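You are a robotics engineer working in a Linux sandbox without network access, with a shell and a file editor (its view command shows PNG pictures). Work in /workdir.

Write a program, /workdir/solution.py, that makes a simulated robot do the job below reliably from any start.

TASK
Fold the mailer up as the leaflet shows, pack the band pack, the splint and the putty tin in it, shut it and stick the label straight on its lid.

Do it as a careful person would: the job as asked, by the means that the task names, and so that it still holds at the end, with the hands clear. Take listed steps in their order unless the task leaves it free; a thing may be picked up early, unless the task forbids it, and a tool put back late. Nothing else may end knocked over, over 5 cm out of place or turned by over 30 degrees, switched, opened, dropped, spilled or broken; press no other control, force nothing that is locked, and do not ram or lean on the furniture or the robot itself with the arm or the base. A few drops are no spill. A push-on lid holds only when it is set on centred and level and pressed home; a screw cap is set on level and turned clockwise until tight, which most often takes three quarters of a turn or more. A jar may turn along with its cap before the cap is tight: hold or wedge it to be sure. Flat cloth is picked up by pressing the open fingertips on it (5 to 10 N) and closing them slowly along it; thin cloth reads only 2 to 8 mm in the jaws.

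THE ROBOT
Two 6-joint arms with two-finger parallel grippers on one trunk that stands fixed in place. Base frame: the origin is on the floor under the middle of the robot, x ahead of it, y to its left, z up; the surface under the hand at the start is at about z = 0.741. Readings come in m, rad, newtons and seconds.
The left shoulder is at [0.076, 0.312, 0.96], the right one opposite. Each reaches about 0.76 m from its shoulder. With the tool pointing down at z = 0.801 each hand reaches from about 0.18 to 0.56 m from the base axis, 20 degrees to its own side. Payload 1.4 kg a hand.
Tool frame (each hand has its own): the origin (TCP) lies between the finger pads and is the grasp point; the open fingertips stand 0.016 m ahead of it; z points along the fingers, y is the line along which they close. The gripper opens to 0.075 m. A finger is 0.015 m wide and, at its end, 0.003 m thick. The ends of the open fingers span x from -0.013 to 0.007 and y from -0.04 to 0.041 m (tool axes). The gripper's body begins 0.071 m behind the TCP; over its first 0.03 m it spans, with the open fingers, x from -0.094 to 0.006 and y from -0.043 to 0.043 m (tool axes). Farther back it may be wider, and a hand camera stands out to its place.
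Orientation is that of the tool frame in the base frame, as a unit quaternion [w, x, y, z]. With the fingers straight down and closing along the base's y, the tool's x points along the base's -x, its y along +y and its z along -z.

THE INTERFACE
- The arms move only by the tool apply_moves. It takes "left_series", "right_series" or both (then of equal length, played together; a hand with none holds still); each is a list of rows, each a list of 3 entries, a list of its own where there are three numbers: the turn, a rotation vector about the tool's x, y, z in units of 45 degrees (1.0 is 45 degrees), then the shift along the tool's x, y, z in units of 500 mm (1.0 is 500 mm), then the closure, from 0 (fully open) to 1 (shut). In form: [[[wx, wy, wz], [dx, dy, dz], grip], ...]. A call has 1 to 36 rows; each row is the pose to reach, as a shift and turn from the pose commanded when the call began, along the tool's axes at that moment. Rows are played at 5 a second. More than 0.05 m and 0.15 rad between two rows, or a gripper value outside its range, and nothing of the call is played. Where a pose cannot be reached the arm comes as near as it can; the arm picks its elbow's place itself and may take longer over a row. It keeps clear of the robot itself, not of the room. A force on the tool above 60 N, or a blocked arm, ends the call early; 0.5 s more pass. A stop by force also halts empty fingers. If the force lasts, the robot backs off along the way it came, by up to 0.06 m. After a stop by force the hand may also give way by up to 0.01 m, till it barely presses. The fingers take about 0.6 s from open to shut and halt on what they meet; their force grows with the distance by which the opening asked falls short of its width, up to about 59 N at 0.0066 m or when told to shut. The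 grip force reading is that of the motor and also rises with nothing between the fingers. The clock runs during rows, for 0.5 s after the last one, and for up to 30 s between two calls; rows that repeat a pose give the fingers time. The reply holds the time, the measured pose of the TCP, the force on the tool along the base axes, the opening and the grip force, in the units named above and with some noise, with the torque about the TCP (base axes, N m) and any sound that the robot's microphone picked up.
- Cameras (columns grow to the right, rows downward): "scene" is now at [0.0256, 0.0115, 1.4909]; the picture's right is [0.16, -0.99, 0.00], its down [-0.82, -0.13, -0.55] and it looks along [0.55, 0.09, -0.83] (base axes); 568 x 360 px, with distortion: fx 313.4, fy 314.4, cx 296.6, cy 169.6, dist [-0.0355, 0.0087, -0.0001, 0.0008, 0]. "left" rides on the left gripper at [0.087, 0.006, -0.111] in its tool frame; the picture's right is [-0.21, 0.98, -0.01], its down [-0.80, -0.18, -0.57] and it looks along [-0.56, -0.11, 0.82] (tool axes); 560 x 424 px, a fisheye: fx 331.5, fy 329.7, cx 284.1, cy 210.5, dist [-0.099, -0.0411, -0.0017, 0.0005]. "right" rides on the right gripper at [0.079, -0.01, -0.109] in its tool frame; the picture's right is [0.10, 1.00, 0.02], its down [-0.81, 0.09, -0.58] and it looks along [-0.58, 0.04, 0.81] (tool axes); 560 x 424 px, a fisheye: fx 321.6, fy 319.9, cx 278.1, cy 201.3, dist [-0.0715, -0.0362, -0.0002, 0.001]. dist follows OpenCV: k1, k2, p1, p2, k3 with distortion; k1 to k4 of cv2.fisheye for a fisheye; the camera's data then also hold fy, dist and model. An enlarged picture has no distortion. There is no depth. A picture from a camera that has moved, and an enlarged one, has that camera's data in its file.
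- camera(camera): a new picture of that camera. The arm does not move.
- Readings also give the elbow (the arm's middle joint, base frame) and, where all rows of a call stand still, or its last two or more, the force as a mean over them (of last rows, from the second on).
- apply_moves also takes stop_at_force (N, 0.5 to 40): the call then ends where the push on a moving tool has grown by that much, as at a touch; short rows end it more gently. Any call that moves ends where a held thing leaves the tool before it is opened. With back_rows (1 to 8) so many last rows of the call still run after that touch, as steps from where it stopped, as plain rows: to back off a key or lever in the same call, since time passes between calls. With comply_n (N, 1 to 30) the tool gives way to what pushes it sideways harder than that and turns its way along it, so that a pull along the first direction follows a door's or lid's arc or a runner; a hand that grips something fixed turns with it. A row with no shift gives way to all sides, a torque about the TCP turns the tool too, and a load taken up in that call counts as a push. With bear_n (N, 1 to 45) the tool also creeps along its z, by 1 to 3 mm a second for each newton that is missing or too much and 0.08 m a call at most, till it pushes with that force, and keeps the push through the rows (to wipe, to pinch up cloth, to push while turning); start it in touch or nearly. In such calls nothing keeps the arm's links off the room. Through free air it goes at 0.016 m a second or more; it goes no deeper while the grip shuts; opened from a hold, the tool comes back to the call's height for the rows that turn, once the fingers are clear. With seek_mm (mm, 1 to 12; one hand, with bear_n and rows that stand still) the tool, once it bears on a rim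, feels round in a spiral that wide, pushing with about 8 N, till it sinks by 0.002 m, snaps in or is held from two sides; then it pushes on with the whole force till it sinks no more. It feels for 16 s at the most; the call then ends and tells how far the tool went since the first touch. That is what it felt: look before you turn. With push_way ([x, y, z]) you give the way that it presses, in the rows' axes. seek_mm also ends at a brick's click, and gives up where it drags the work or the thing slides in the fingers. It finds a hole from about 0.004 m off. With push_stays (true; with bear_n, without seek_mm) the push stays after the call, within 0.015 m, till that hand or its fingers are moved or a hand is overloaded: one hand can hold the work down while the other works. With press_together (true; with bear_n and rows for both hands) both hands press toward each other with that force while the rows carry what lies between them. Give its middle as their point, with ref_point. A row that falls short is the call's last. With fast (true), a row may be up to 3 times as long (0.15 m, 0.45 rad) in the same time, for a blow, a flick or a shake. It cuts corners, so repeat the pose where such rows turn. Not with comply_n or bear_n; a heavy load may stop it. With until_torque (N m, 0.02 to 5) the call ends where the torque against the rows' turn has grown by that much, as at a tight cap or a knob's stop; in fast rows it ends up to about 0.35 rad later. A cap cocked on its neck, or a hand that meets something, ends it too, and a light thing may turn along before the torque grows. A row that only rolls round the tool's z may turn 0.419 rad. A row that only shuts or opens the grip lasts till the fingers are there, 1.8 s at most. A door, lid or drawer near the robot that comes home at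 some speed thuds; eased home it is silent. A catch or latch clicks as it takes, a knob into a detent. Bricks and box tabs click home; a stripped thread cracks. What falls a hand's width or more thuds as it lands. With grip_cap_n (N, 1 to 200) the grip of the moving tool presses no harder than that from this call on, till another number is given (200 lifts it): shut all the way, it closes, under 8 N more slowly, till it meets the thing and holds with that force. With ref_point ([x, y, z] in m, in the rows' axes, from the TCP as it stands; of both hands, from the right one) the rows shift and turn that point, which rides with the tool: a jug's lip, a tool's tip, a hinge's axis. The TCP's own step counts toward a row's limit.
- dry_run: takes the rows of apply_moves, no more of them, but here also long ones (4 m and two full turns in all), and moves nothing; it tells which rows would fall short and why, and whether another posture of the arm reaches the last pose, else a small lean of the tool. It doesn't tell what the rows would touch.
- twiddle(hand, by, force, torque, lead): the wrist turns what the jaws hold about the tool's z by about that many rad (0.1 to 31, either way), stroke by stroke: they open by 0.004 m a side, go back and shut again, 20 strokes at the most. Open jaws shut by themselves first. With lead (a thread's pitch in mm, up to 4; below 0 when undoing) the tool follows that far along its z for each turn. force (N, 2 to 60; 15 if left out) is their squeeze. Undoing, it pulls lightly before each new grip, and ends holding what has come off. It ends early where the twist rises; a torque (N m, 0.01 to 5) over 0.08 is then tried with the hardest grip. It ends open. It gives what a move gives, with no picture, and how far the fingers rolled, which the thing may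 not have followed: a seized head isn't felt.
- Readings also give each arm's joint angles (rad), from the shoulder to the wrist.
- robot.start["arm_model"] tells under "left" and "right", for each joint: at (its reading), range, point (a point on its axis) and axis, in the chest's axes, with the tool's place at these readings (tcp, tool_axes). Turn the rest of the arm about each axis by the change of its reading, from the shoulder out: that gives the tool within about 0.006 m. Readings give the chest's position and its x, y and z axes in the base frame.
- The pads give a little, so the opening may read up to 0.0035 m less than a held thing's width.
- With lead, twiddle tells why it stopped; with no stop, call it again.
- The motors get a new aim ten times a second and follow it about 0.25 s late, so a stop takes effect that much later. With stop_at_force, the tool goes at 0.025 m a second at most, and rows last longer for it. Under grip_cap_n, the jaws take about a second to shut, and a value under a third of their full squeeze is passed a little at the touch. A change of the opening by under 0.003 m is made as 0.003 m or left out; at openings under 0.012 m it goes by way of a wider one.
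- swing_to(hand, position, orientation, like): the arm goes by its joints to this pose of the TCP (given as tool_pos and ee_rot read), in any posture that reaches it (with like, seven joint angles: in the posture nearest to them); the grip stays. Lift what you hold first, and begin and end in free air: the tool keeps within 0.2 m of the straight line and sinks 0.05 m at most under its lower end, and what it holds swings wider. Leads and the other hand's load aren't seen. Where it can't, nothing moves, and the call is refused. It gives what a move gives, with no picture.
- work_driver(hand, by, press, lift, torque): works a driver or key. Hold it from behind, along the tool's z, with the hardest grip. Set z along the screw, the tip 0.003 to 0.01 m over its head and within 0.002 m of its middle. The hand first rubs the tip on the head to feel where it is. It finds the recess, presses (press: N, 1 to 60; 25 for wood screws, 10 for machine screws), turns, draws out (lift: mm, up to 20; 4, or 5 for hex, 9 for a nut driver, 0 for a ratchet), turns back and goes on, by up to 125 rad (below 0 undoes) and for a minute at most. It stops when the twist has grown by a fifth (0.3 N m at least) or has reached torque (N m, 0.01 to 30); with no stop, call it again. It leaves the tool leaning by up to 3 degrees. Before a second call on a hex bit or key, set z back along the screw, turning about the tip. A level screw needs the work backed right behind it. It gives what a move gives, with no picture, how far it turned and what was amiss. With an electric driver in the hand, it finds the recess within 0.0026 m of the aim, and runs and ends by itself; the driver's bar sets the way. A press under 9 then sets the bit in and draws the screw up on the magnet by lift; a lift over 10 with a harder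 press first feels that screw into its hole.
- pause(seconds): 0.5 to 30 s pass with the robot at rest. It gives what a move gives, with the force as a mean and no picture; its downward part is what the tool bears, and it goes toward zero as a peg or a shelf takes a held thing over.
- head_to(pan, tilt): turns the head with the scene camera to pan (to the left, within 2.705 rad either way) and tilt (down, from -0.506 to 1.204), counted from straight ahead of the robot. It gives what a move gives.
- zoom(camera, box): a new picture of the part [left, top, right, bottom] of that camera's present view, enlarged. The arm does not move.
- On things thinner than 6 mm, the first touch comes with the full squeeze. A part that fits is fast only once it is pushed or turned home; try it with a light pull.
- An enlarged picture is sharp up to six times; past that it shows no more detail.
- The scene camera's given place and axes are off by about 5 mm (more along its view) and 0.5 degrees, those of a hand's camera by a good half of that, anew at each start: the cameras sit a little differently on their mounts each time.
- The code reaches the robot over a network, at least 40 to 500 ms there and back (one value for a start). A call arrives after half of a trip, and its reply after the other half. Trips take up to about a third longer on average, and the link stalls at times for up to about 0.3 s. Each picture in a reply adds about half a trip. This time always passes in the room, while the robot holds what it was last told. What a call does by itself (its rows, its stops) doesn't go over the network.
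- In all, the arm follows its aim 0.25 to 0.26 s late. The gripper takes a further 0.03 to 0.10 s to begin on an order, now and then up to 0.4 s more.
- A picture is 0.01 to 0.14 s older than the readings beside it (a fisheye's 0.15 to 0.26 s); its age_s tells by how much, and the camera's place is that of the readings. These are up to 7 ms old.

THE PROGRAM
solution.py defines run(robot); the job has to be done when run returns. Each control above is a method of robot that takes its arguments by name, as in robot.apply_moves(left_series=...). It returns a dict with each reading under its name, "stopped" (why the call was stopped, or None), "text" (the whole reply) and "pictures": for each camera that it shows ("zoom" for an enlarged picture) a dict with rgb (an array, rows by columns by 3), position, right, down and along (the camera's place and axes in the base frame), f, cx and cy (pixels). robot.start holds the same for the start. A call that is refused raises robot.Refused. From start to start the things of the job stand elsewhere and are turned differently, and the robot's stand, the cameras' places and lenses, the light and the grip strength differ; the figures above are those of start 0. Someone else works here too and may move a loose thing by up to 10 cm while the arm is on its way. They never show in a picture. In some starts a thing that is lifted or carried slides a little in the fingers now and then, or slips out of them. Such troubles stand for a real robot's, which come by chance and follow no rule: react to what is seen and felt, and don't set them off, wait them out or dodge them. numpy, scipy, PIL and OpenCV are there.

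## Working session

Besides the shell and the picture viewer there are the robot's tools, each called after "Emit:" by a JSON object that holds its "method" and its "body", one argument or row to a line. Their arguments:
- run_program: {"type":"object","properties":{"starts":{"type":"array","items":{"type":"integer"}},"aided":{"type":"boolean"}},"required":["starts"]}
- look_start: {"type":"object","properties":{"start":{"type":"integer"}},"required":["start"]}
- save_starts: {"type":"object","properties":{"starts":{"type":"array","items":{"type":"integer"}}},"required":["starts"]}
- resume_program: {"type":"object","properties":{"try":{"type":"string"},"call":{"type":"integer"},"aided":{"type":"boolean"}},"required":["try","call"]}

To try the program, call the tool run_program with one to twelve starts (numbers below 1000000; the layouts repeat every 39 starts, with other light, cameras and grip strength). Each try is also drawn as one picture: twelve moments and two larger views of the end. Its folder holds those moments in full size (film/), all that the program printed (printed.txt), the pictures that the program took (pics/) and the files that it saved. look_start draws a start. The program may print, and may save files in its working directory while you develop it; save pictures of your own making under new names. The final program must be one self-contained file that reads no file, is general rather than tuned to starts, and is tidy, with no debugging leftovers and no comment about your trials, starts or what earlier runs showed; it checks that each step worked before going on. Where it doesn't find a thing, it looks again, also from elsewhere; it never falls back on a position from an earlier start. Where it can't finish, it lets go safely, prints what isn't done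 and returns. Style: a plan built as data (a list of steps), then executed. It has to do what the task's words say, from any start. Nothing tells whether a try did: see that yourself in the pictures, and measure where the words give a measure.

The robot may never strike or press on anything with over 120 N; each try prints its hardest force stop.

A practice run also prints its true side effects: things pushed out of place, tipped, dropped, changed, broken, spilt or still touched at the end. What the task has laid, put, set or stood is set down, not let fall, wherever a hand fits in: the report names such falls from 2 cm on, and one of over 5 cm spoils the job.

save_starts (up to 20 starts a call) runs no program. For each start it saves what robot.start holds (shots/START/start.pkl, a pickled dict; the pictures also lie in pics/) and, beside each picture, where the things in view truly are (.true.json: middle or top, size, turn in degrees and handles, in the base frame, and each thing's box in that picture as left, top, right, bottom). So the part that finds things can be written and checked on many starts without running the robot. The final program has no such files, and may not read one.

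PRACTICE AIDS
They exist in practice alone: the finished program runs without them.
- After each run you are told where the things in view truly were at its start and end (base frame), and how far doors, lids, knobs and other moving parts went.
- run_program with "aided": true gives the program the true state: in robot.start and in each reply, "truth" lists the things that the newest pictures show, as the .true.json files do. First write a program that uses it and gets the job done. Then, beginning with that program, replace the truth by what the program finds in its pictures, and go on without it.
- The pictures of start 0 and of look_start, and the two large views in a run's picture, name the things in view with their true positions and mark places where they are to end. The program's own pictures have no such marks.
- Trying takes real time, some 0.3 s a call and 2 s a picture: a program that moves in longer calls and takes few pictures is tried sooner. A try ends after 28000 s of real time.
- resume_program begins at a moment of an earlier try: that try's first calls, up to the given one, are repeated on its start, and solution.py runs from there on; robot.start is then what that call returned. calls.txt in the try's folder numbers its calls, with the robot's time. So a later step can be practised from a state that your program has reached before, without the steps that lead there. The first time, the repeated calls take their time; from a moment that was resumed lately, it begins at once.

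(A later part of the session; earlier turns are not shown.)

```bash
cd /workdir && sh b.sh >/dev/null; cat > tmp/hs.py <<'E'
import sys;sys.path.insert(0,'/workdir/tools')
from surv import *
R={n:[] for n in ITEMS}
for d in sorted(glob.glob('/workdir/shots/*')):
    st=int(d.split('/')[-1])
    for cam in ('scene','left','right'):
        f=d+f'/pics/000_{cam}.png'
        if not os.path.exists(f[:-3]+'true.json'): continue
        v=View(load(f));hue=hues(v.rgb);g=ground_hue(hue)
        for t in json.load(open(f[:-3]+'true.json'))['things']:
            if t['name'] in ITEMS and 'box' in t:
                l,tp,r,b=t['box']
                if l<2 or tp<2 or r>v.rgb.shape[1]-2 or b>v.rgb.shape[0]-2: continue
                h=hue[tp:b,l:r].reshape(-1,3);s=np.hypot(*(h[:,:2]-0*g[:2]).T)
                k=s>=np.percentile(s,70 if t['name']==TIN else 93)
                m=np.median(h[k],0)
                R[t['name']].append((round(math.atan2(m[1],m[0])/DEG),round(math.hypot(*m[:2]),2),st,cam[0],round(math.atan2(g[1],g[0])/DEG),round(math.hypot(*g[:2]),2)))
for n in R:
    r=[x for x in sorted(R[n]) if x[1]>0.5];print(n,len(r),len(R[n]));print(' lo',r[:7]);print(' hi',r[-9:]);print(' weak',sorted(R[n],key=lambda x:x[1])[:10]); print(np.percentile([x[0] for x in r],[5,25,50,75,95]),np.percentile([x[1] for x in r],[5,25,50,75,95]))
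print([ (n,x) for n in R for x in R[n] if x[2]==340])
E
python3 tmp/hs.py
```

```text
band pack 181 190
 lo [(97, 0.76, 39, 'l', 66, 0.49), (101, 0.53, 2, 's', 34, 0.16), (106, 1.08, 1005, 'r', 45, 0.34), (107, 1.1, 1020, 'r', 41, 0.4), (109, 0.95, 24, 'r', 56, 0.26), (109, 1.14, 1020, 'l', 45, 0.41), (110, 0.66, 1005, 's', 61, 0.12)]
 hi [(134, 0.87, 32, 'r', 83, 0.15), (135, 0.64, 1000, 's', 42, 0.18), (135, 0.83, 1030, 'l', 92, 0.25), (135, 0.83, 1032, 's', 47, 0.13), (135, 0.89, 1037, 'r', 63, 0.29), (135, 0.93, 1038, 'l', 86, 0.38), (137, 0.8, 1023, 'r', 84, 0.17), (137, 0.95, 1017, 'l', 79, 0.23), (140, 0.85, 1019, 'l', 55, 0.18)]
 weak [(-18, 0.17, 1001, 's', -2, 0.22), (123, 0.3, 1020, 's', 53, 0.19), (110, 0.3, 1025, 's', 33, 0.22), (111, 0.33, 32, 's', 11, 0.21), (130, 0.37, 1036, 's', 56, 0.14), (157, 0.38, 38, 's', 39, 0.14), (108, 0.45, 1035, 's', 47, 0.1), (107, 0.45, 340, 's', 44, 0.18), (126, 0.46, 11, 's', 42, 0.21), (122, 0.53, 1008, 's', 60, 0.16)]
[110 119 123 127 134] [1 1 1 1 1]
splint 181 186
 lo [(28, 0.73, 32, 's', 11, 0.21), (33, 0.68, 33, 'l', 46, 0.15), (33, 0.7, 1036, 'r', 43, 0.16), (36, 0.62, 1016, 's', 30, 0.22), (36, 0.81, 15, 'r', 52, 0.32), (37, 0.52, 15, 's', 60, 0.3), (39, 0.82, 1022, 'r', 29, 0.16)]
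 hi [(73, 1.36, 1030, 'r', 78, 0.33), (73, 1.55, 1029, 'l', 79, 0.38), (73, 1.94, 3, 'r', 55, 0.32), (74, 1.57, 1001, 'l', 56, 0.17), (75, 1.32, 27, 'l', 56, 0.22), (75, 1.64, 3, 's', 88, 0.19), (75, 2.14, 1021, 'l', 64, 0.28), (76, 1.71, 10, 'r', 56, 0.32), (76, 1.93, 1012, 'l', 84, 0.39)]
 weak [(43, 0.29, 34, 's', 54, 0.26), (51, 0.32, 22, 's', 75, 0.25), (32, 0.35, 1000, 's', 42, 0.18), (54, 0.4, 1011, 's', 72, 0.26), (44, 0.48, 1008, 's', 60, 0.16), (49, 0.52, 1010, 's', 53, 0.22), (37, 0.52, 15, 's', 60, 0.3), (46, 0.52, 2, 'r', 27, 0.24), (57, 0.52, 5, 's', 76, 0.24), (56, 0.55, 36, 's', 58, 0.15)]
[41 48 57 64 72] [1 1 1 1 2]
putty tin 182 183
 lo [(-16, 1.02, 17, 'l', 3, 0.11), (-14, 1.07, 1026, 's', 59, 0.19), (-13, 1.21, 1002, 'r', 72, 0.31), (-12, 0.95, 1027, 's', 47, 0.12), (-11, 0.95, 37, 'r', 11, 0.23), (-11, 0.99, 1000, 's', 42, 0.18), (-11, 1.1, 1002, 's', 66, 0.25)]
 hi [(37, 0.77, 35, 'r', 76, 0.36), (37, 0.94, 1029, 'l', 79, 0.38), (37, 1.24, 34, 's', 54, 0.26), (38, 1.15, 340, 'r', 74, 0.24), (39, 1.36, 340, 'l', 66, 0.37), (40, 0.93, 1034, 'r', 55, 0.28), (42, 0.94, 1034, 'l', 66, 0.3), (44, 1.3, 340, 's', 44, 0.18), (46, 1.62, 20, 'l', 63, 0.39)]
 weak [(19, 0.48, 24, 'r', 56, 0.26), (7, 0.53, 1016, 'r', 56, 0.22), (8, 0.55, 32, 'r', 83, 0.15), (6, 0.59, 1007, 's', 70, 0.21), (5, 0.59, 1025, 'l', 74, 0.23), (11, 0.59, 31, 'r', 61, 0.44), (6, 0.61, 1006, 'l', 38, 0.28), (23, 0.63, 1015, 'r', 68, 0.31), (0, 0.64, 1023, 'r', 84, 0.17), (10, 0.67, 0, 'l', 29, 0.24)]
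[-8 1 9 22 36] [1 1 1 1 1]
[('band pack', (107, 0.45, 340, 's', 44, 0.18)), ('band pack', (117, 0.92, 340, 'l', 66, 0.37)), ('splint', (62, 0.98, 340, 's', 44, 0.18)), ('splint', (63, 1.28, 340, 'l', 66, 0.37)), ('putty tin', (44, 1.3, 340, 's', 44, 0.18)), ('putty tin', (39, 1.36, 340, 'l', 66, 0.37)), ('putty tin', (38, 1.15, 340, 'r', 74, 0.24))]
```

```bash
cd /workdir && cat src/look.py
```

```text
# ---------------------------------------------------------------- looking

HEAD_POSES = ((0.05, 1.0), (0.5, 0.9), (-0.45, 0.9))


class Eyes:
    """The head camera, with what is known of the error in its given pose."""

    def __init__(self, rig):
        self.rig, self.correction, self.head, self.whole = rig, np.eye(4), None, None

    def corrected(self, reply, camera):
        view = View(reply["pictures"][camera])
        view.pose = view.given @ self.correction
        return view

    def turn(self, head):
        if head != self.head:
            self.head = head
            self.rig.note(self.rig.robot.head_to(pan=head[0], tilt=head[1]))
            self.rig.wait()
            self.overview()

    def overview(self):
        self.whole = self.corrected(self.rig.robot.camera(camera="scene"), "scene")
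        return self.whole

    def close_up(self, point, half_width, half_height):
        """An enlarged view that shows so many metres round a point."""
        whole = self.whole
        half = np.minimum(whole.focal * (half_width, half_height) / apply(inverse(whole.pose), point)[2], whole.size / 2 - 1)
        middle = np.clip(whole.project(point), half, whole.size - half)
        box = [int(v) for v in (*(middle - half), *(middle + half))]
        return self.corrected(self.rig.robot.zoom(camera="scene", box=box), "zoom")

    def search(self, what, find):
        """Calls find() with the head turned this way and that till it gives something."""
        for head in HEAD_POSES:
            self.turn(head)
            with contextlib.suppress(Trouble):
                if (found := find()) is not None:
                    return found
        raise Trouble(f"the {what} is not to be seen")


def find_blank(bench):
    """Finds the flat blank, and by its known shape the table's height and the head camera's tilt."""
    eyes = bench.eyes

    def find():
        eyes.correction = np.eye(4)
        fit = MailerFit(eyes.overview(), bench.mailer[2, 3])
        guess = fit.unpack(fit.locate(fit.state(bench.mailer, bench.angles), range(0, 360, 10)))[0]
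        view = eyes.close_up(apply(guess, HUB), 0.33, 0.26)
        x, agree = fit_outline(view, greenness(view.rgb),
                               lambda x: apply(about(view.given[:3, 3], (-x[4], -x[5], 0)) @ level(*x[:4]), BLANK_OUTLINE),
                               np.array([*guess[:3, 3], yaw_of(guess), 0, 0]), np.array([0.02, 0.02, 0.015, 0.05, 0.01, 0.01]),
                               (14, 8, 5, 3, 2))
        return (x, view) if agree[apply(level(*x[:4]), BLANK_OUTLINE[0])[:, 0] > IN_SIGHT].mean() > 0.7 else None

    x, view = eyes.search("mailer", find)
    bench.mailer = level(*x[:4])
    eyes.correction = inverse(view.given) @ about(view.given[:3, 3], (x[4], x[5], 0)) @ view.given
    eyes.whole.pose = eyes.whole.given @ eyes.correction
    bench.table_hue = table_hue(eyes.whole, x[2])
    bench.edge = near_edge(eyes.whole, x[2], bench.table_hue, x[:3])


def find_mailer(bench):
    """Measures the mailer's place and creases."""
    eyes, height = bench.eyes, bench.mailer[2, 3]
    middle, half = ((0, 0.025, 0.09), (0.25, 0.18)) if "right side" in bench.achieved else (HUB, (0.33, 0.26))
    guesses = [bench.seen] + [bench.angles] * (bench.angles != bench.seen)

    def find():
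        mailer = bench.mailer
        for turns in ((-30, -15, 0, 15, 30), range(0, 360, 15)):
            fit = MailerFit(eyes.close_up(apply(mailer, middle), *half), height, bench.locked_creases(), bench.seen["lid"] > 80)
            mailer, angles, cover = fit.track(mailer, guesses, turns)
            if angles["lid"] > LOWERED and "right side" in bench.achieved:
                angles["lid"] = lid_angle(fit.view, mailer)
                angles["tuck"] = 100 if angles["lid"] > 60 else 72
            if cover > 0.86:
                return mailer, angles
            whole = MailerFit(eyes.overview(), height)
            mailer = whole.unpack(whole.locate(whole.state(mailer, bench.seen), [0]))[0]
        return (mailer, angles) if cover > 0.75 else None

    mailer, bench.seen = eyes.search("mailer", find)
    bench.shift(mailer)
    bench.angles = dict(bench.seen)


def item_near(bench, name, spot):
    """Measures a thing if it shows in a close view of a spot; else gives None."""
    height = bench.mailer[2, 3]
    for _ in range(2):
        view = bench.eyes.close_up(spot, 0.13, 0.1)
        spot = next(spot_item(view, name, height), None)
        if spot is None:
            break
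        if view.inside(view.project(spot), 100):
            on_card = panel_at(apply(inverse(bench.mailer), spot)) == 0
            if item := fit_item(view, name, spot, height + CARD * on_card, bench.table_hue):
                bench.put(name, item)
            return item
    return None


def find_item(bench, name):
    eyes, height = bench.eyes, bench.mailer[2, 3]

    def spots():
        if name in bench.items:
            yield bench.items[name].place[:3, 3]
        yield from spot_item(eyes.overview(), name, height)
        for y in (0.33, -0.33):
            yield from spot_item(eyes.close_up(np.array([0.45, y, height]), 0.37, 0.3), name, height)

    eyes.search(name, lambda: next(filter(None, (item_near(bench, name, spot) for spot in spots())), None))


def glance_at_items(bench):
    for name in loose_items(bench):
        with contextlib.suppress(Trouble):
            find_item(bench, name)


def hand_view(bench, hand):
    bench.rig.wait()
    arm, view = bench.arms[hand], View(bench.rig.robot.camera(camera=hand)["pictures"][hand])
    view.pose = arm.at @ arm.camera_mount()
    return view


def has_moved(bench, hand, name):
    """Whether the camera of a hand above a thing shows its print only somewhere else, which is then noted."""
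    item = bench.items[name]
    offsets = [apply(inverse(item.place), spot) * (1, 1, 0) for spot in spot_item(hand_view(bench, hand), name, item.place[2, 3])]
    if not offsets or any(np.all(np.abs(offset) < item.size / 2 + 8 * MM) for offset in offsets):
        return False
    bench.put(name, replace(item, place=item.place @ pose(None, min(offsets, key=np.linalg.norm))))
    return True


def find_label(bench):
    def find():
        guess = spot_label(bench.eyes.overview(), bench.mailer[2, 3], bench.table_hue)
        return None if guess is None else fit_label(bench.eyes.close_up(guess[:3, 3], 0.12, 0.1), guess)

    bench.label = bench.eyes.search("label", find)
    bench.things["feeder"] = box_points(bench.label @ FEEDER_FOOT, FEEDER)
    bench.things["glue"] = box_points(bench.label @ pose(None, (0, -0.04, -0.03)), np.array([0.15, 0.05, 0.045]))


def survey(bench, attempt):
    """Finds all that is on the table."""
    bench.step_back()
    find_blank(bench)
    find_label(bench)
    for name in ITEMS:
        find_item(bench, name)
    bench.eyes.turn(HEAD_POSES[0])
    bench.things["leaflet"] = standing_things(bench.eyes.whole, bench.mailer[2, 3],
                                              [*bench.things.values(), *(apply(bench.mailer, panel[3]) for panel in PANELS.values())])
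    bench.achieved.add("survey")


def viewpoints(bench, hand, count):
    """Tool poses, as unlike as can be, from which a hand's camera sees the flat blank."""
    looks = TURNS @ bench.arms[hand].mount[:3, 2]
    turns, looks = TURNS[looks[:, 2] < -0.65], looks[looks[:, 2] < -0.65]
    T = pose(turns, apply(bench.mailer, HUB / 2) + 0.12 * looks / looks[:, 2:] + bench.random.normal(0, 0.025, looks.shape) * (1, 1, 0.5))
    q, reach = solve_arm(hand, T)
    usable = (reach > 0.12) & (T[:, 2, 2] < -0.45) & (bench.room(hand).clearance(T, 0) > 0.035)
    if usable.sum() < count:
        raise Trouble(f"the {hand} hand cannot get over the blank")
    T, q = T[usable], q[usable]
    chosen = [np.argmin(np.linalg.norm(q - solve_arm(hand, PARKED[hand])[0], axis=1))]
    while len(chosen) < count:
        chosen.append(np.argmax(np.linalg.norm(q[:, None] - q[chosen], axis=2).min(1)))
    return T[chosen[:1] + sorted(chosen[1:], key=lambda k: q[k, 5])]


def camera_over_blank(view, mailer):
    """The true pose of a hand's camera that sees the flat blank, or None."""
    teal, red, outline = tealness(view.rgb), view.rgb[..., 0], apply(mailer, BLANK_OUTLINE)
    table = greenness(view.rgb) < -0.1 * red - 3
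    if table.mean() < 0.02:
        return None
    fingers = cv2.erode(((teal < 0.3) & (red < 0.5 * np.median(red[table]))).astype(np.uint8), np.ones((5, 5)))
    hidden = np.where(cv2.dilate(fingers, np.ones((11, 11))) > 0, np.float32(np.nan), np.float32(0))
    flanks, teal = outline[0] + np.multiply.outer((-7, 7), outline[1] - outline[0]), teal + hidden
    turns = np.stack(np.meshgrid(*[np.linspace(-8, 8, 9) * DEG] * 3), -1).reshape(-1, 3)
    view.pose = max(view.pose @ pose(rot(turns)), key=lambda T: np.nansum(-np.diff(sample(teal, view.project(flanks, T)), axis=0)))
    place, agreeing = fit_camera(view, greenness(view.rgb) + hidden, outline, (0.04, 0.015), (24, 16, 10, 6, 4, 3))
    return place if agreeing > 110 else None


def calibrate(bench, attempt, hand):
    """Learns how a hand's true pose differs from the read one, from its camera's views of the flat blank."""
    arm, mailer, seen = bench.arms[hand], bench.mailer, []

    def misses(x):
        q, cameras = (np.array(part) for part in zip(*seen))
        errors = Arm.USUAL + x * Arm.SPREAD
        off = inverse(cameras @ inverse(arm.camera_mount(errors))) @ arm.true_at(q, gravity_torques(hand, q), errors)
        return np.concatenate([off[:, :3, 3].ravel() / 0.0008, rotvec(off[:, :3, :3]).ravel() / 0.004, x])

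    arm.errors = Arm.USUAL
    for T in viewpoints(bench, hand, 10):
        bench.travel(hand, T, 0)
        if (camera := camera_over_blank(hand_view(bench, hand), mailer)) is not None:
            seen.append((solve_arm(hand, arm.read)[0], camera))
            fit = least_squares(misses, np.zeros(len(Arm.USUAL)), loss="soft_l1", f_scale=2)
            arm.errors = Arm.USUAL + fit.x * Arm.SPREAD
    bench.step_back()
    find_mailer(bench)
    if len(seen) >= 7 and np.percentile(np.abs(fit.fun), 85) < 2.5 + attempt and gap(mailer, bench.mailer)[0] < 2 * MM:
        bench.achieved.add(f"{hand} hand")
```

```bash
cd /workdir && cat > tmp/col3.py <<'E'
import sys,re;sys.path.insert(0,'/workdir/tools')
from surv import *
OLD=dict(ITEMS);NEW={"band pack": ((81, 48, 18.5), (95, 145, 0.5)), "splint": ((71, 42, 18), (27, 85, 0.68)),"putty tin": ((52, 52, 19), (-28, 58, 0.6))}
seen=set();tot=np.zeros((2,2),int)
for d in sorted(glob.glob('/workdir/runs/*'),key=lambda d:-int(d.split('/')[-1].split('_')[0])):
    st=int(d.split('start')[1])
    if st in seen or not os.path.exists(d+'/log.txt'): continue
    L=open(d+'/log.txt').read().split('STEP')
    if len(L)<2 or 'BLANK' not in L[1]: continue
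    h=int(re.search(r'BLANK \[\S+ \S+ (\d+)',L[1])[1])*MM
    P={n:np.array([int(x),int(y)])*MM for n,x,y in re.findall(r'ITEM (\w+ ?\w+) \[(\S+) (\S+)',L[1])}
    if st==327:P['splint']=np.array([.568,.254])
    if st==340:P[TIN]=np.array([t for t in json.load(open('/workdir/shots/340/pics/000_scene.true.json'))['things'] if t['name']==TIN][0]['centre'][:2])
    F=[f for f in sorted(glob.glob(d+'/pics/0[01]*.png')) if ('scene' in f or 'zoom' in f) and '000' not in f[-14:]]
    if not F: continue
    seen.add(st)
    for f in F:
        v=View(load(f))
        for n in P:
            r=[]
            for k,I in enumerate((OLD,NEW)):
                S.ITEMS.update(I);c=[math.dist(s[:2],P[n])<.05 for s in spot_item(v,n,h)];tot[k]+=any(c),len(c)-sum(c);r.append((any(c),len(c)-sum(c)))
            if r[1][1]>r[0][1] or r[0][0]!=r[1][0]: print(d[14:],f[-13:-4],n,r,[(s[:2]*1e3).astype(int).tolist() for s in spot_item(v,n,h)][:3],{k[:2]:(p*1e3).astype(int).tolist() for k,p in P.items() if k!='band pack'})
print(len(seen),tot)
E
time python3 tmp/col3.py | tail -40
```

```text
166_start340 006_scene putty tin [(False, 0), (True, 0)] [[459, -209]] {'sp': [454, 432], 'pu': [455, -217]}
166_start340 007_scene putty tin [(False, 0), (True, 0)] [[459, -209]] {'sp': [454, 432], 'pu': [455, -217]}
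166_start340 /008_zoom putty tin [(False, 0), (True, 0)] [[459, -210]] {'sp': [454, 432], 'pu': [455, -217]}
166_start340 009_scene putty tin [(False, 0), (True, 0)] [[459, -209]] {'sp': [454, 432], 'pu': [455, -217]}
166_start340 011_scene putty tin [(False, 0), (True, 0)] [[459, -209]] {'sp': [454, 432], 'pu': [455, -217]}
166_start340 013_scene putty tin [(False, 0), (True, 0)] [[459, -209]] {'sp': [454, 432], 'pu': [455, -217]}
166_start340 015_scene putty tin [(False, 0), (True, 0)] [[459, -209]] {'sp': [454, 432], 'pu': [455, -217]}
166_start340 /017_zoom putty tin [(False, 0), (True, 0)] [[459, -210]] {'sp': [454, 432], 'pu': [455, -217]}
150_start276 006_scene putty tin [(True, 0), (False, 1)] [[762, 527]] {'sp': [488, -426], 'pu': [631, 157]}
150_start276 007_scene putty tin [(True, 0), (False, 1)] [[761, 530]] {'sp': [488, -426], 'pu': [631, 157]}
150_start276 009_scene putty tin [(True, 0), (False, 1)] [[569, -264]] {'sp': [488, -426], 'pu': [631, 157]}
150_start276 011_scene putty tin [(True, 0), (False, 0)] [] {'sp': [488, -426], 'pu': [631, 157]}
150_start276 013_scene putty tin [(True, 0), (False, 0)] [] {'sp': [488, -426], 'pu': [631, 157]}
150_start276 015_scene putty tin [(True, 0), (False, 1)] [[705, -141]] {'sp': [488, -426], 'pu': [631, 157]}
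146_start252 007_scene putty tin [(True, 0), (True, 1)] [[258, 411], [207, -177]] {'sp': [233, -178], 'pu': [262, 415]}
146_start252 009_scene putty tin [(True, 0), (True, 1)] [[258, 411], [207, -174]] {'sp': [233, -178], 'pu': [262, 415]}
146_start252 011_scene putty tin [(True, 0), (True, 1)] [[258, 411], [207, -172]] {'sp': [233, -178], 'pu': [262, 415]}
146_start252 013_scene putty tin [(True, 0), (True, 1)] [[258, 411], [206, -172]] {'sp': [233, -178], 'pu': [262, 415]}
146_start252 015_scene putty tin [(True, 0), (True, 1)] [[258, 411], [208, -172]] {'sp': [233, -178], 'pu': [262, 415]}
143_start218 007_scene putty tin [(True, 0), (True, 1)] [[333, 492], [591, -450]] {'sp': [442, 475], 'pu': [333, 492]}
143_start218 009_scene putty tin [(True, 0), (True, 1)] [[591, -437], [333, 492]] {'sp': [442, 475], 'pu': [333, 492]}
143_start218 011_scene putty tin [(True, 0), (True, 2)] [[595, -445], [333, 492], [450, -394]] {'sp': [442, 475], 'pu': [333, 492]}
143_start218 013_scene putty tin [(True, 0), (True, 1)] [[333, 492], [602, -441]] {'sp': [442, 475], 'pu': [333, 492]}
143_start218 015_scene splint [(False, 0), (False, 1)] [[295, -234]] {'sp': [442, 475], 'pu': [333, 492]}
143_start231 007_scene band pack [(True, 0), (True, 1)] [[302, 477], [652, 355]] {'sp': [442, 408], 'pu': [331, -196]}
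143_start231 009_scene band pack [(True, 0), (True, 1)] [[302, 477], [648, 354]] {'sp': [442, 408], 'pu': [331, -196]}
143_start231 011_scene band pack [(True, 0), (True, 1)] [[302, 477], [658, 358]] {'sp': [442, 408], 'pu': [331, -196]}
143_start231 013_scene band pack [(True, 0), (True, 1)] [[302, 477], [649, 355]] {'sp': [442, 408], 'pu': [331, -196]}
143_start231 016_scene band pack [(True, 0), (True, 1)] [[302, 476], [642, 352]] {'sp': [442, 408], 'pu': [331, -196]}
114_start23 006_scene splint [(True, 0), (False, 0)] [] {'sp': [444, 467], 'pu': [335, 485]}
114_start23 007_scene band pack [(True, 0), (True, 1)] [[298, -213], [591, 388]] {'sp': [444, 467], 'pu': [335, 485]}
114_start23 007_scene splint [(True, 0), (False, 0)] [] {'sp': [444, 467], 'pu': [335, 485]}
114_start23 009_scene splint [(True, 0), (False, 0)] [] {'sp': [444, 467], 'pu': [335, 485]}
114_start23 011_scene band pack [(True, 0), (True, 1)] [[298, -214], [593, 389]] {'sp': [444, 467], 'pu': [335, 485]}
114_start23 011_scene splint [(True, 0), (False, 0)] [] {'sp': [444, 467], 'pu': [335, 485]}
114_start23 013_scene splint [(True, 0), (False, 2)] [[195, -90], [332, -163]] {'sp': [444, 467], 'pu': [335, 485]}
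114_start23 015_scene splint [(True, 0), (False, 0)] [] {'sp': [444, 467], 'pu': [335, 485]}
79 [[1968   30]
 [1964   52]]
real	3m38.110s
user	3m17.914s
sys	0m20.672s
```

```bash
cd /workdir && cat src/pack.py; grep -n "STEP" runs/166_start331/log.txt | tail -12
```

```text
# ---------------------------------------------------------------- packing

GRIP_TILTS = np.arange(-24, 57, 8)


def turned(place, *degrees):
    return place @ pose(rot(np.outer(degrees, EZ) * DEG))


def gripping(name, places, opening, high=0, **more):
    """A stop with the fingers across a thing's width, for some places (mailer's frame); the first is liked best."""
    turns = rot(np.outer((0, 180), EZ) * DEG)[:, None] @ rot(np.outer(GRIP_TILTS, -EY) * DEG) @ axes(-EZ, -EX)
    poses = (places[:, None] @ touch((0, 0, 4), EZ, turns=turns.reshape(-1, 3, 3)).poses).reshape(-1, 4, 4)
    tilts = np.resize(GRIP_TILTS, len(poses))
    costs = ((tilts - 20) / 60) ** 2 + 0.4 * (np.arange(len(poses)) >= 2 * len(GRIP_TILTS))
    return Stop(pose(None, high * MM * EZ) @ poses, costs, closure=closure_for(opening), grasps=tilts,
                **{"without": (name,), **more})


def free_grips(bench, name):
    """The turns of a thing's place at which both fingers come down clear of its neighbours, and how wide they open."""
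    item = bench.items[name]
    places = turned(item.place, *(range(0, 180, 15) if name == TIN else (0, -8, 8)))
    from_others = distances(*(cloud for other, cloud in bench.things.items() if other in ITEMS and other != name))
    for wide in np.minimum(75, item.size[1] / MM + np.array([28, 16])):
        prints = np.array([(x, s * (wide / 2 + y), 0) for x in (-14, 0, 14) for s in (-1, 1) for y in (0, 9)]) * MM
        free = from_others[cells(apply(places, prints))].min(1) > 6 * MM
        if free.any():
            return inverse(bench.mailer) @ places[free], wide
    raise Trouble(f"the fingers have no room beside the {name}")


def carrying(bench, name, places, spare, high):
    """Stops that lift a thing so high, set it down at one of the places and let go by so many mm."""
    (here, wide), width = free_grips(bench, name), bench.items[name].size[1] / MM
    loose = min(75, width + spare)
    return [gripping(name, here, wide, 60), gripping(name, here, wide), gripping(name, here, width, high),
            gripping(name, places, width, high, swing=170), gripping(name, places, width, 24),
            gripping(name, places, width, speed=0.03, without=tuple(ITEMS)), gripping(name, places, loose, without=tuple(ITEMS)),
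            gripping(name, places, loose, 24, speed=0.04), gripping(name, places, loose, 85)]


def hooking(bench, name, hand):
    """Stops that draw the nearer end of a far thing toward the shoulder, which turns it lengthwise to the arm."""
    item = bench.items[name]
    here, toward = inverse(bench.mailer) @ item.place, unit(apply(inverse(item.place), ARM_BASE[hand]) * (1, 1, 0))
    way = toward if name == TIN else unit(toward + np.sign(toward) * EY)
    start = -0.05 * way if name == TIN else np.sign(toward) * (item.size * (0.3, -0.5, 0) - 0.024 * EY) - 0.006 * toward
    return [touch(apply(here, start + way * pull * MM) / MM + high * EZ, EZ, near(2, -EZ, 70), without=(name,), speed=0.05)
            for pull, high in ((0, 45), (0, 5), (45, 5), (85, 5), (75, 45))]


def seats(bench, name):
    """Where a thing may lie in the box: the cartons at its ends, clear of the wings, and the tin between them.

    A carton goes in with its outer edge raised, which keeps the thick part of the finger off the side wall.
    """
    edges = {}
    for other, item in bench.items.items():
        if other not in (name, TIN) and other in bench.achieved:
            x = (inverse(bench.mailer) @ item.place)[0, 3]
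            edges[np.sign(x)] = x - np.sign(x) * item.size[1] / 2
    if name == TIN:
        return [turned(level((edges.get(-1, -0.03) + edges.get(1, 0.03)) / 2, 0.008, CARD, 0), 90, 75, 105)]
    width = bench.items[name].size[1]
    return [about((s * (0.078 - width), 0, CARD), -s * 14 * DEG * EY) @ turned(level(s * (0.078 - width / 2), 0.005, CARD, 0), 90)
            for s in (1, -1) if s not in edges]


def is_inside(bench, name):
    x, y, _ = (inverse(bench.mailer) @ bench.items[name].place)[:3, 3]
    return abs(x) < 0.08 and abs(y) < 0.04


def loose_items(bench):
    return [name for name in ITEMS if name not in bench.achieved]


def free_spots(bench, name, mailer, needed):
    """Places in easy reach where a thing is out of the way of the work on a mailer at this pose."""
    place = bench.items[name].place
    shoulder = ARM_BASE[nearer_hands(place)[0]]
    taken = [cloud for other, cloud in bench.things.items() if other != name]
    taken += [apply(bench.mailer @ T, PANEL_POINTS[panel]) for panel, T in folded(bench.angles).items() if panel]
    room, reach = distances(*taken, *needed), np.linalg.norm((GRID - shoulder)[..., :2], axis=2)
    from_work = distances(box_points(mailer @ pose(None, HUB), (0.56, 0.4, 0.01)))
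    liking = np.minimum(room, 0.11) + 0.5 * np.minimum(from_work, 0.12) - 0.3 * np.abs(reach - 0.36)
    liking -= 0.05 * np.linalg.norm((GRID - place[:3, 3])[..., :2], axis=2)
    liking[(room < 0.06) | (bench.inland(GRID) < 0.07) | (GRID[..., 0] < 0.28) | (np.abs(GRID[..., 1]) > 0.55)] = -np.inf
    for _ in range(3):
        spot = GRID.reshape(-1, 3)[liking.argmax()]
        if np.isfinite(liking.max()):
            yield turned(inverse(bench.mailer) @ level(*spot[:2], bench.mailer[2, 3], 0), 0, -30, 30, -60, 60, 90)
        liking[np.linalg.norm(GRID - spot, axis=2) < 0.06] = -np.inf


def nearer_hands(place):
    return HANDS if place[1, 3] > 0 else HANDS[::-1]


def plan_carrying(bench, name, choices, spare, high):
    for hand in nearer_hands(bench.items[name].place):
        with contextlib.suppress(Trouble):
            return bench.plan(hand, *(carrying(bench, name, places, spare, high) for places in choices))
    return None


def carry(bench, name, stroke):
    """Plays a carrying stroke, feeling by the jaws' opening whether the thing is still between them."""
    hand, rig, arm, item = stroke.hand, bench.rig, bench.arms[stroke.hand], bench.items[name]

    def feel():
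        if abs(arm.opening - item.size[1]) > 9 * MM:
            raise Trouble(f"the {name} is not between the fingers")

    held = Stroke(hand, [replace(stop, closure=1) for stop in stroke.stops], stroke.poses)
    bench.begin(stroke)
    if has_moved(bench, hand, name):
        raise Trouble(f"the {name} has been moved")
    bench.play(stroke[1:2])
    bench.home_in(hand, stroke.poses[1], 1.5 * MM)
    if np.linalg.norm(bench.short_of(stroke[:2])) > 7 * MM:
        raise Trouble(f"the fingers do not get down beside the {name}")
    rig.grip(hand, 1, grip_cap_n=5)
    feel()
    bench.play(held[2:3])
    feel()
    arm.load = 0.04
    del bench.things[name]
    try:
        bench.play(bench.begin(held[3:5]))
    except Trouble:
        bench.play(bench.begin(held[2:0:-1]))
        raise
    finally:
        bench.put(name, replace(item, place=stroke.poses[5] @ inverse(stroke.poses[1]) @ item.place))
    feel()
    bench.home_in(hand, stroke.poses[4])
    stroke.poses[5:] = pose(None, apply(arm.aim, TIP) - apply(stroke.poses[4], TIP)) @ stroke.poses[5:]
    bench.play(held[5:6])
    rig.release(hand, stroke.stops[6].closure)
    arm.load = 0.0
    bench.play(stroke[7:])


def hook(bench, name):
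    hand = nearer_hands(bench.items[name].place)[0]
    bench.play(bench.begin(bench.plan(hand, hooking(bench, name, hand))))


def set_aside(bench, name, mailer, needed=()):
    """Lays a thing, or else one that crowds it, on a free spot; if it is out of the hands' reach, draws it nearer."""
    apart = {other: distances(bench.things[name])[cells(bench.things[other])].min() for other in loose_items(bench)}
    for thing in [name] + [other for other in apart if other != name and apart[other] < 0.03]:
        for places in free_spots(bench, thing, mailer, needed):
            if stroke := plan_carrying(bench, thing, [places], 28, 40):
                return carry(bench, thing, stroke)
    return hook(bench, name)


def have_in_view(bench, attempt, name):
    """Makes sure that the standing lid does not hide a thing from the head camera."""
    item, view = bench.items[name], bench.eyes.whole
    card, thing = view.project(apply(bench.mailer, raised_points(bench.angles))), view.project(box_points(item.place, item.size))
    if not is_inside(bench, name) and np.linalg.norm(card[:, None] - thing, axis=2).min() < 3:
        raise Trouble(f"the lid hides the {name}")


def pack(bench, attempt, name):
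    if not is_inside(bench, name):
        stroke = plan_carrying(bench, name, seats(bench, name), 7, 92)
        if not stroke:
            return set_aside(bench, name, bench.mailer)
        carry(bench, name, stroke)
        bench.step_back()
        find_mailer(bench)
        find_item(bench, name)
    if is_inside(bench, name):
        bench.achieved.add(name)
    return None
90:STEP [1132s #441] pack the band pack (0) cpu 110
95:STEP [1171s #465] pack the splint (0) cpu 111
98:STEP [1206s #487] pack the splint (1) cpu 112
104:STEP [1245s #510] pack the putty tin (0) cpu 113
108:STEP [1267s #522] pack the putty tin (1) cpu 114
112:STEP [1288s #534] pack the putty tin (2) cpu 115
116:STEP [1309s #546] pack the putty tin (3) cpu 115
120:STEP [1328s #557] pack the putty tin (4) cpu 116
128:STEP [1371s #579] pack the putty tin (5) cpu 117
136:STEP [1415s #602] pack the putty tin (6) cpu 119
144:STEP [1459s #625] pack the putty tin (7) cpu 120
155:STEP [1505s #649] pack the putty tin (8) cpu 122
```

```bash
cd /workdir && python3 - <<'E'
import sys;sys.path.insert(0,'tools')
from ed import *
sub('src/survey.py','''# About how large the things are (mm); the range of their print's hue (degrees, see hues) and its least strength.
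ITEMS = {"band pack": ((81, 48, 18.5), (105, 143, 0.5)), "splint": ((71, 42, 18), (30, 78, 0.68)),
         "putty tin": ((52, 52, 19), (-25, 42, 0.6))}''','''# About how large the things are (mm); the range of their print's hue (degrees, see hues) and its least strength;
# and the range where it shows much stronger than that.
ITEMS = {"band pack": ((81, 48, 18.5), (105, 143, 0.5), (94, 143)),
         "splint": ((71, 42, 18), (30, 78, 0.68), (30, 88)),
         "putty tin": ((52, 52, 19), (-25, 42, 0.6), (-30, 60))}''',
'''    (low, high, least), angle = ITEMS[name][1], np.arctan2(hue[..., 1], hue[..., 0]) / DEG
    least = min(least, math.hypot(*ground_hue(hue)[:2]) + 0.27)
    return (angle > low) & (angle < high) & (np.hypot(hue[..., 0], hue[..., 1]) > least)''',
'''    _, (low, high, least), (lowest, highest) = ITEMS[name]
    angle = np.arctan2(hue[..., 1], hue[..., 0]) / DEG
    excess = np.hypot(hue[..., 0], hue[..., 1]) - min(least, math.hypot(*ground_hue(hue)[:2]) + 0.27)
    return (angle > low) & (angle < high) & (excess > 0) | (angle > lowest) & (angle < highest) & (excess > 0.38)''')
E
grep -n "ITEMS\[" src/*.py exp/dev.py | grep -v "^src/survey"; sh b.sh; cat > tmp/col3.py <<'E'
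import sys,re;sys.path.insert(0,'/workdir/tools')
from surv import *
NEW=dict(ITEMS);OLD={k:(a,b,b[:2]) for k,(a,b,c) in NEW.items()}
seen=set();tot=np.zeros((2,2),int)
for d in sorted(glob.glob('/workdir/runs/*'),key=lambda d:-int(d.split('/')[-1].split('_')[0])):
    st=int(d.split('start')[1])
    if st in seen or not os.path.exists(d+'/log.txt'): continue
    L=open(d+'/log.txt').read().split('STEP')
    if len(L)<2 or 'BLANK' not in L[1]: continue
    h=int(re.search(r'BLANK \[\S+ \S+ (\d+)',L[1])[1])*MM
    P={n:np.array([int(x),int(y)])*MM for n,x,y in re.findall(r'ITEM (\w+ ?\w+) \[(\S+) (\S+)',L[1])}
    if st==327:P['splint']=np.array([.568,.254])
    if st==340:P[TIN]=np.array([t for t in json.load(open('/workdir/shots/340/pics/000_scene.true.json'))['things'] if t['name']==TIN][0]['centre'][:2])
    F=[f for f in sorted(glob.glob(d+'/pics/0[01]*.png')) if ('scene' in f or 'zoom' in f) and '000' not in f[-14:]]
    if not F: continue
    seen.add(st)
    for f in F:
        v=View(load(f))
        for n in P:
            r=[]
            for k,I in enumerate((OLD,NEW)):
                S.ITEMS.update(I);c=[math.dist(s[:2],P[n])<.05 for s in spot_item(v,n,h)];tot[k]+=any(c),len(c)-sum(c);r.append((any(c),len(c)-sum(c)))
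            if r[1][1]>r[0][1] or r[0][0]!=r[1][0]: print(d[14:],f[-13:-4],n,r,[(s[:2]*1e3).astype(int).tolist() for s in spot_item(v,n,h)][:3],{k[:2]:(p*1e3).astype(int).tolist() for k,p in P.items() if k!='band pack'})
print(len(seen),tot)
E
(python3 tmp/col3.py > tmp/col3.out 2>&1 &) ; sed -n 90,165p runs/166_start331/log.txt | cut -c1-220
```

```text
STEP [1132s #441] pack the band pack (0) cpu 110
  CARRY band pack [331 349 735] 64 to [421 -11 744] -1
  SEEN [1171s] [417 43 735] -91 err[-2 -7] -0.2 c[91] 0s |
  ITEM band pack [423 -9 738] -1 err[-3 -6] -0.4 size[79 47 18] [79 47 19] tilt 0 in [52 7 3] 90
  SEEN [1171s] [417 43 735] -91 err[-2 -7] -0.1 c[91] 0s |
STEP [1171s #465] pack the splint (0) cpu 111
  CARRY splint [230 -333 735] 61 to [400 -416 735] -8
  SEEN [1206s] [417 43 735] -91 err[-2 -7] -0.1 c[91] 0s |
STEP [1206s #487] pack the splint (1) cpu 112
  ITEM splint [396 -412 735] 174 err[-3 -4] -0.7 size[71 42 18] [71 43 19] tilt 0 in [456 -12 0] -95
  CARRY splint [396 -412 735] 174 to [423 100 744] 179
  SEEN [1245s] [417 43 735] -91 err[-2 -7] -0.2 c[91] 0s |
  ITEM splint [422 96 738] -3 err[-4 -7] -0.6 size[74 44 19] [71 43 19] tilt 0 in [-53 4 3] 89
  SEEN [1245s] [417 43 735] -91 err[-2 -7] -0.1 c[91] 0s |
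STEP [1245s #510] pack the putty tin (0) cpu 113
   >> [1256s]  left hand out of reach, approached as far as the arm can: row 4 (row 4: the arm would meet the robot's body; short by 0.008 m and 0.0 rad) 
PRINT Could not pack the putty tin: a hand was stopped in its stroke @.
  SEEN [1267s] [417 43 735] -91 err[-2 -7] -0.1 c[91] 0s |
STEP [1267s #522] pack the putty tin (1) cpu 114
   >> [1277s]  left hand out of reach, approached as far as the arm can: row 4 (row 4: the arm would meet the robot's body; short by 0.009 m and 0.0 rad) 
PRINT Could not pack the putty tin: a hand was stopped in its stroke @.
  SEEN [1288s] [417 43 735] -91 err[-2 -7] -0.2 c[91] 0s |
STEP [1288s #534] pack the putty tin (2) cpu 115
   >> [1298s]  left hand out of reach, approached as far as the arm can: row 4 (row 4: the arm would meet the robot's body; short by 0.011 m and 0.0 rad) 
PRINT Could not pack the putty tin: a hand was stopped in its stroke @.
  SEEN [1309s] [417 43 735] -91 err[-2 -7] -0.2 c[91] 0s |
STEP [1309s #546] pack the putty tin (3) cpu 115
   >> [1318s]  left hand out of reach, approached as far as the arm can: row 3 (row 3: the arm would meet the robot's body; short by 0.003 m and 0.0 rad) 
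PRINT Could not pack the putty tin: the fingers do not get down beside the putty tin @pack>carry.
  SEEN [1328s] [417 43 735] -91 err[-2 -7] -0.1 c[91] 0s |
STEP [1328s #557] pack the putty tin (4) cpu 116
   MOVED band pack [1343s] [-54 9 0] 0 
   MOVED splint [1343s] [-55 9 0] 0 
  DRAG 3 to [365 52 735] -91, got to [365 52 735] -91
  SEEN [1350s] [363 54 735] -91 err[-1 -6] -0.7 c[96] 0s |
   >> [1360s]  left hand out of reach, approached as far as the arm can: row 3 (row 3: the arm would meet the robot's body; short by 0.008 m and 0.0 rad) 
PRINT Could not pack the putty tin: a hand was stopped in its stroke @.
  SEEN [1371s] [363 54 735] -91 err[-1 -6] -0.7 c[97] 0s |
STEP [1371s #579] pack the putty tin (5) cpu 117
   MOVED band pack [1386s] [40 -20 0] 0 
   MOVED splint [1386s] [40 -20 -1] 0 
  DRAG 3 to [407 36 735] -90, got to [407 36 735] -90
  SEEN [1394s] [404 36 735] -91 err[-1 -7] -0.5 c[90] 0s |
   >> [1404s]  left hand out of reach, approached as far as the arm can: row 4 (row 4: the arm would meet the robot's body; short by 0.008 m and 0.0 rad) 
PRINT Could not pack the putty tin: a hand was stopped in its stroke @.
  SEEN [1415s] [404 36 735] -91 err[-1 -7] -0.5 c[89] 0s |
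STEP [1415s #602] pack the putty tin (6) cpu 119
   MOVED band pack [1430s] [11 -63 -1] -360 
   MOVED splint [1430s] [10 -63 -1] 0 
  DRAG 3 to [419 -29 735] -90, got to [419 -29 735] -90
  SEEN [1438s] [417 -28 735] -90 err[-2 -6] -0.1 c[97] 0s |
   >> [1448s]  left hand out of reach, approached as far as the arm can: row 4 (row 4: the arm would meet the robot's body; short by 0.01 m and 0.0 rad) 
PRINT Could not pack the putty tin: a hand was stopped in its stroke @.
  SEEN [1459s] [417 -28 735] -90 err[-2 -6] -0.1 c[97] 0s |
STEP [1459s #625] pack the putty tin (7) cpu 120
   MOVED band pack [1475s] [-27 131 0] 358 
   MOVED splint [1475s] [-23 131 1] -2 
   MOVED band pack [1476s] [4 -1 0] -1 home_in
   MOVED splint [1476s] [5 -1 0] -1 home_in
  DRAG 5 to [397 104 735] -92, got to [397 104 735] -92
  SEEN [1483s] [395 104 735] -92 err[-1 -6] 0.0 c[90] 0s |
   >> [1493s]  left hand out of reach, approached as far as the arm can: row 4 (row 4: the arm would meet the robot's body; short by 0.012 m and 0.0 rad) 
PRINT Could not pack the putty tin: a hand was stopped in its stroke @.
   >> [1496s]  left hand out of reach, approached as far as the arm can: row 2 (row 2: the arm would meet the robot's body; short by 0.003 m and 0.0 rad) trying>recover>release>grip
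  SEEN [1505s] [395 104 735] -92 err[-1 -6] -0.0 c[90] 0s |
STEP [1505s #649] pack the putty tin (8) cpu 122
   MOVED band pack [1519s] [-8 -67 0] -357 
   MOVED splint [1519s] [-13 -67 0] 3 
  DRAG 3 to [387 35 735] -89, got to [387 35 735] -89
  SEEN [1528s] [386 36 735] -90 err[-1 -7] 0.3 c[89] 0s |
   >> [1533s] stopped in row 15 (left hand): the arm was blocked (arm near the robot's body); the commanded pose is now the measured one  begin>travel>follow
PRINT Could not pack the putty tin: the left hand was stopped on its way @carry>begin>travel.
  SEEN [1544s] [386 36 735] -90 err[-1 -7] 0.3 c[89] 0s |
END [1544s #669] real 2083 cpu 123
PRINT Not done: pack the putty tin; bend the lid's wings; bend the tuck flap; fold the tuck flap; fold the left wing; fold the right wing; shut the lid; press the lid home; stick the label on; see that the lid has stayed
```

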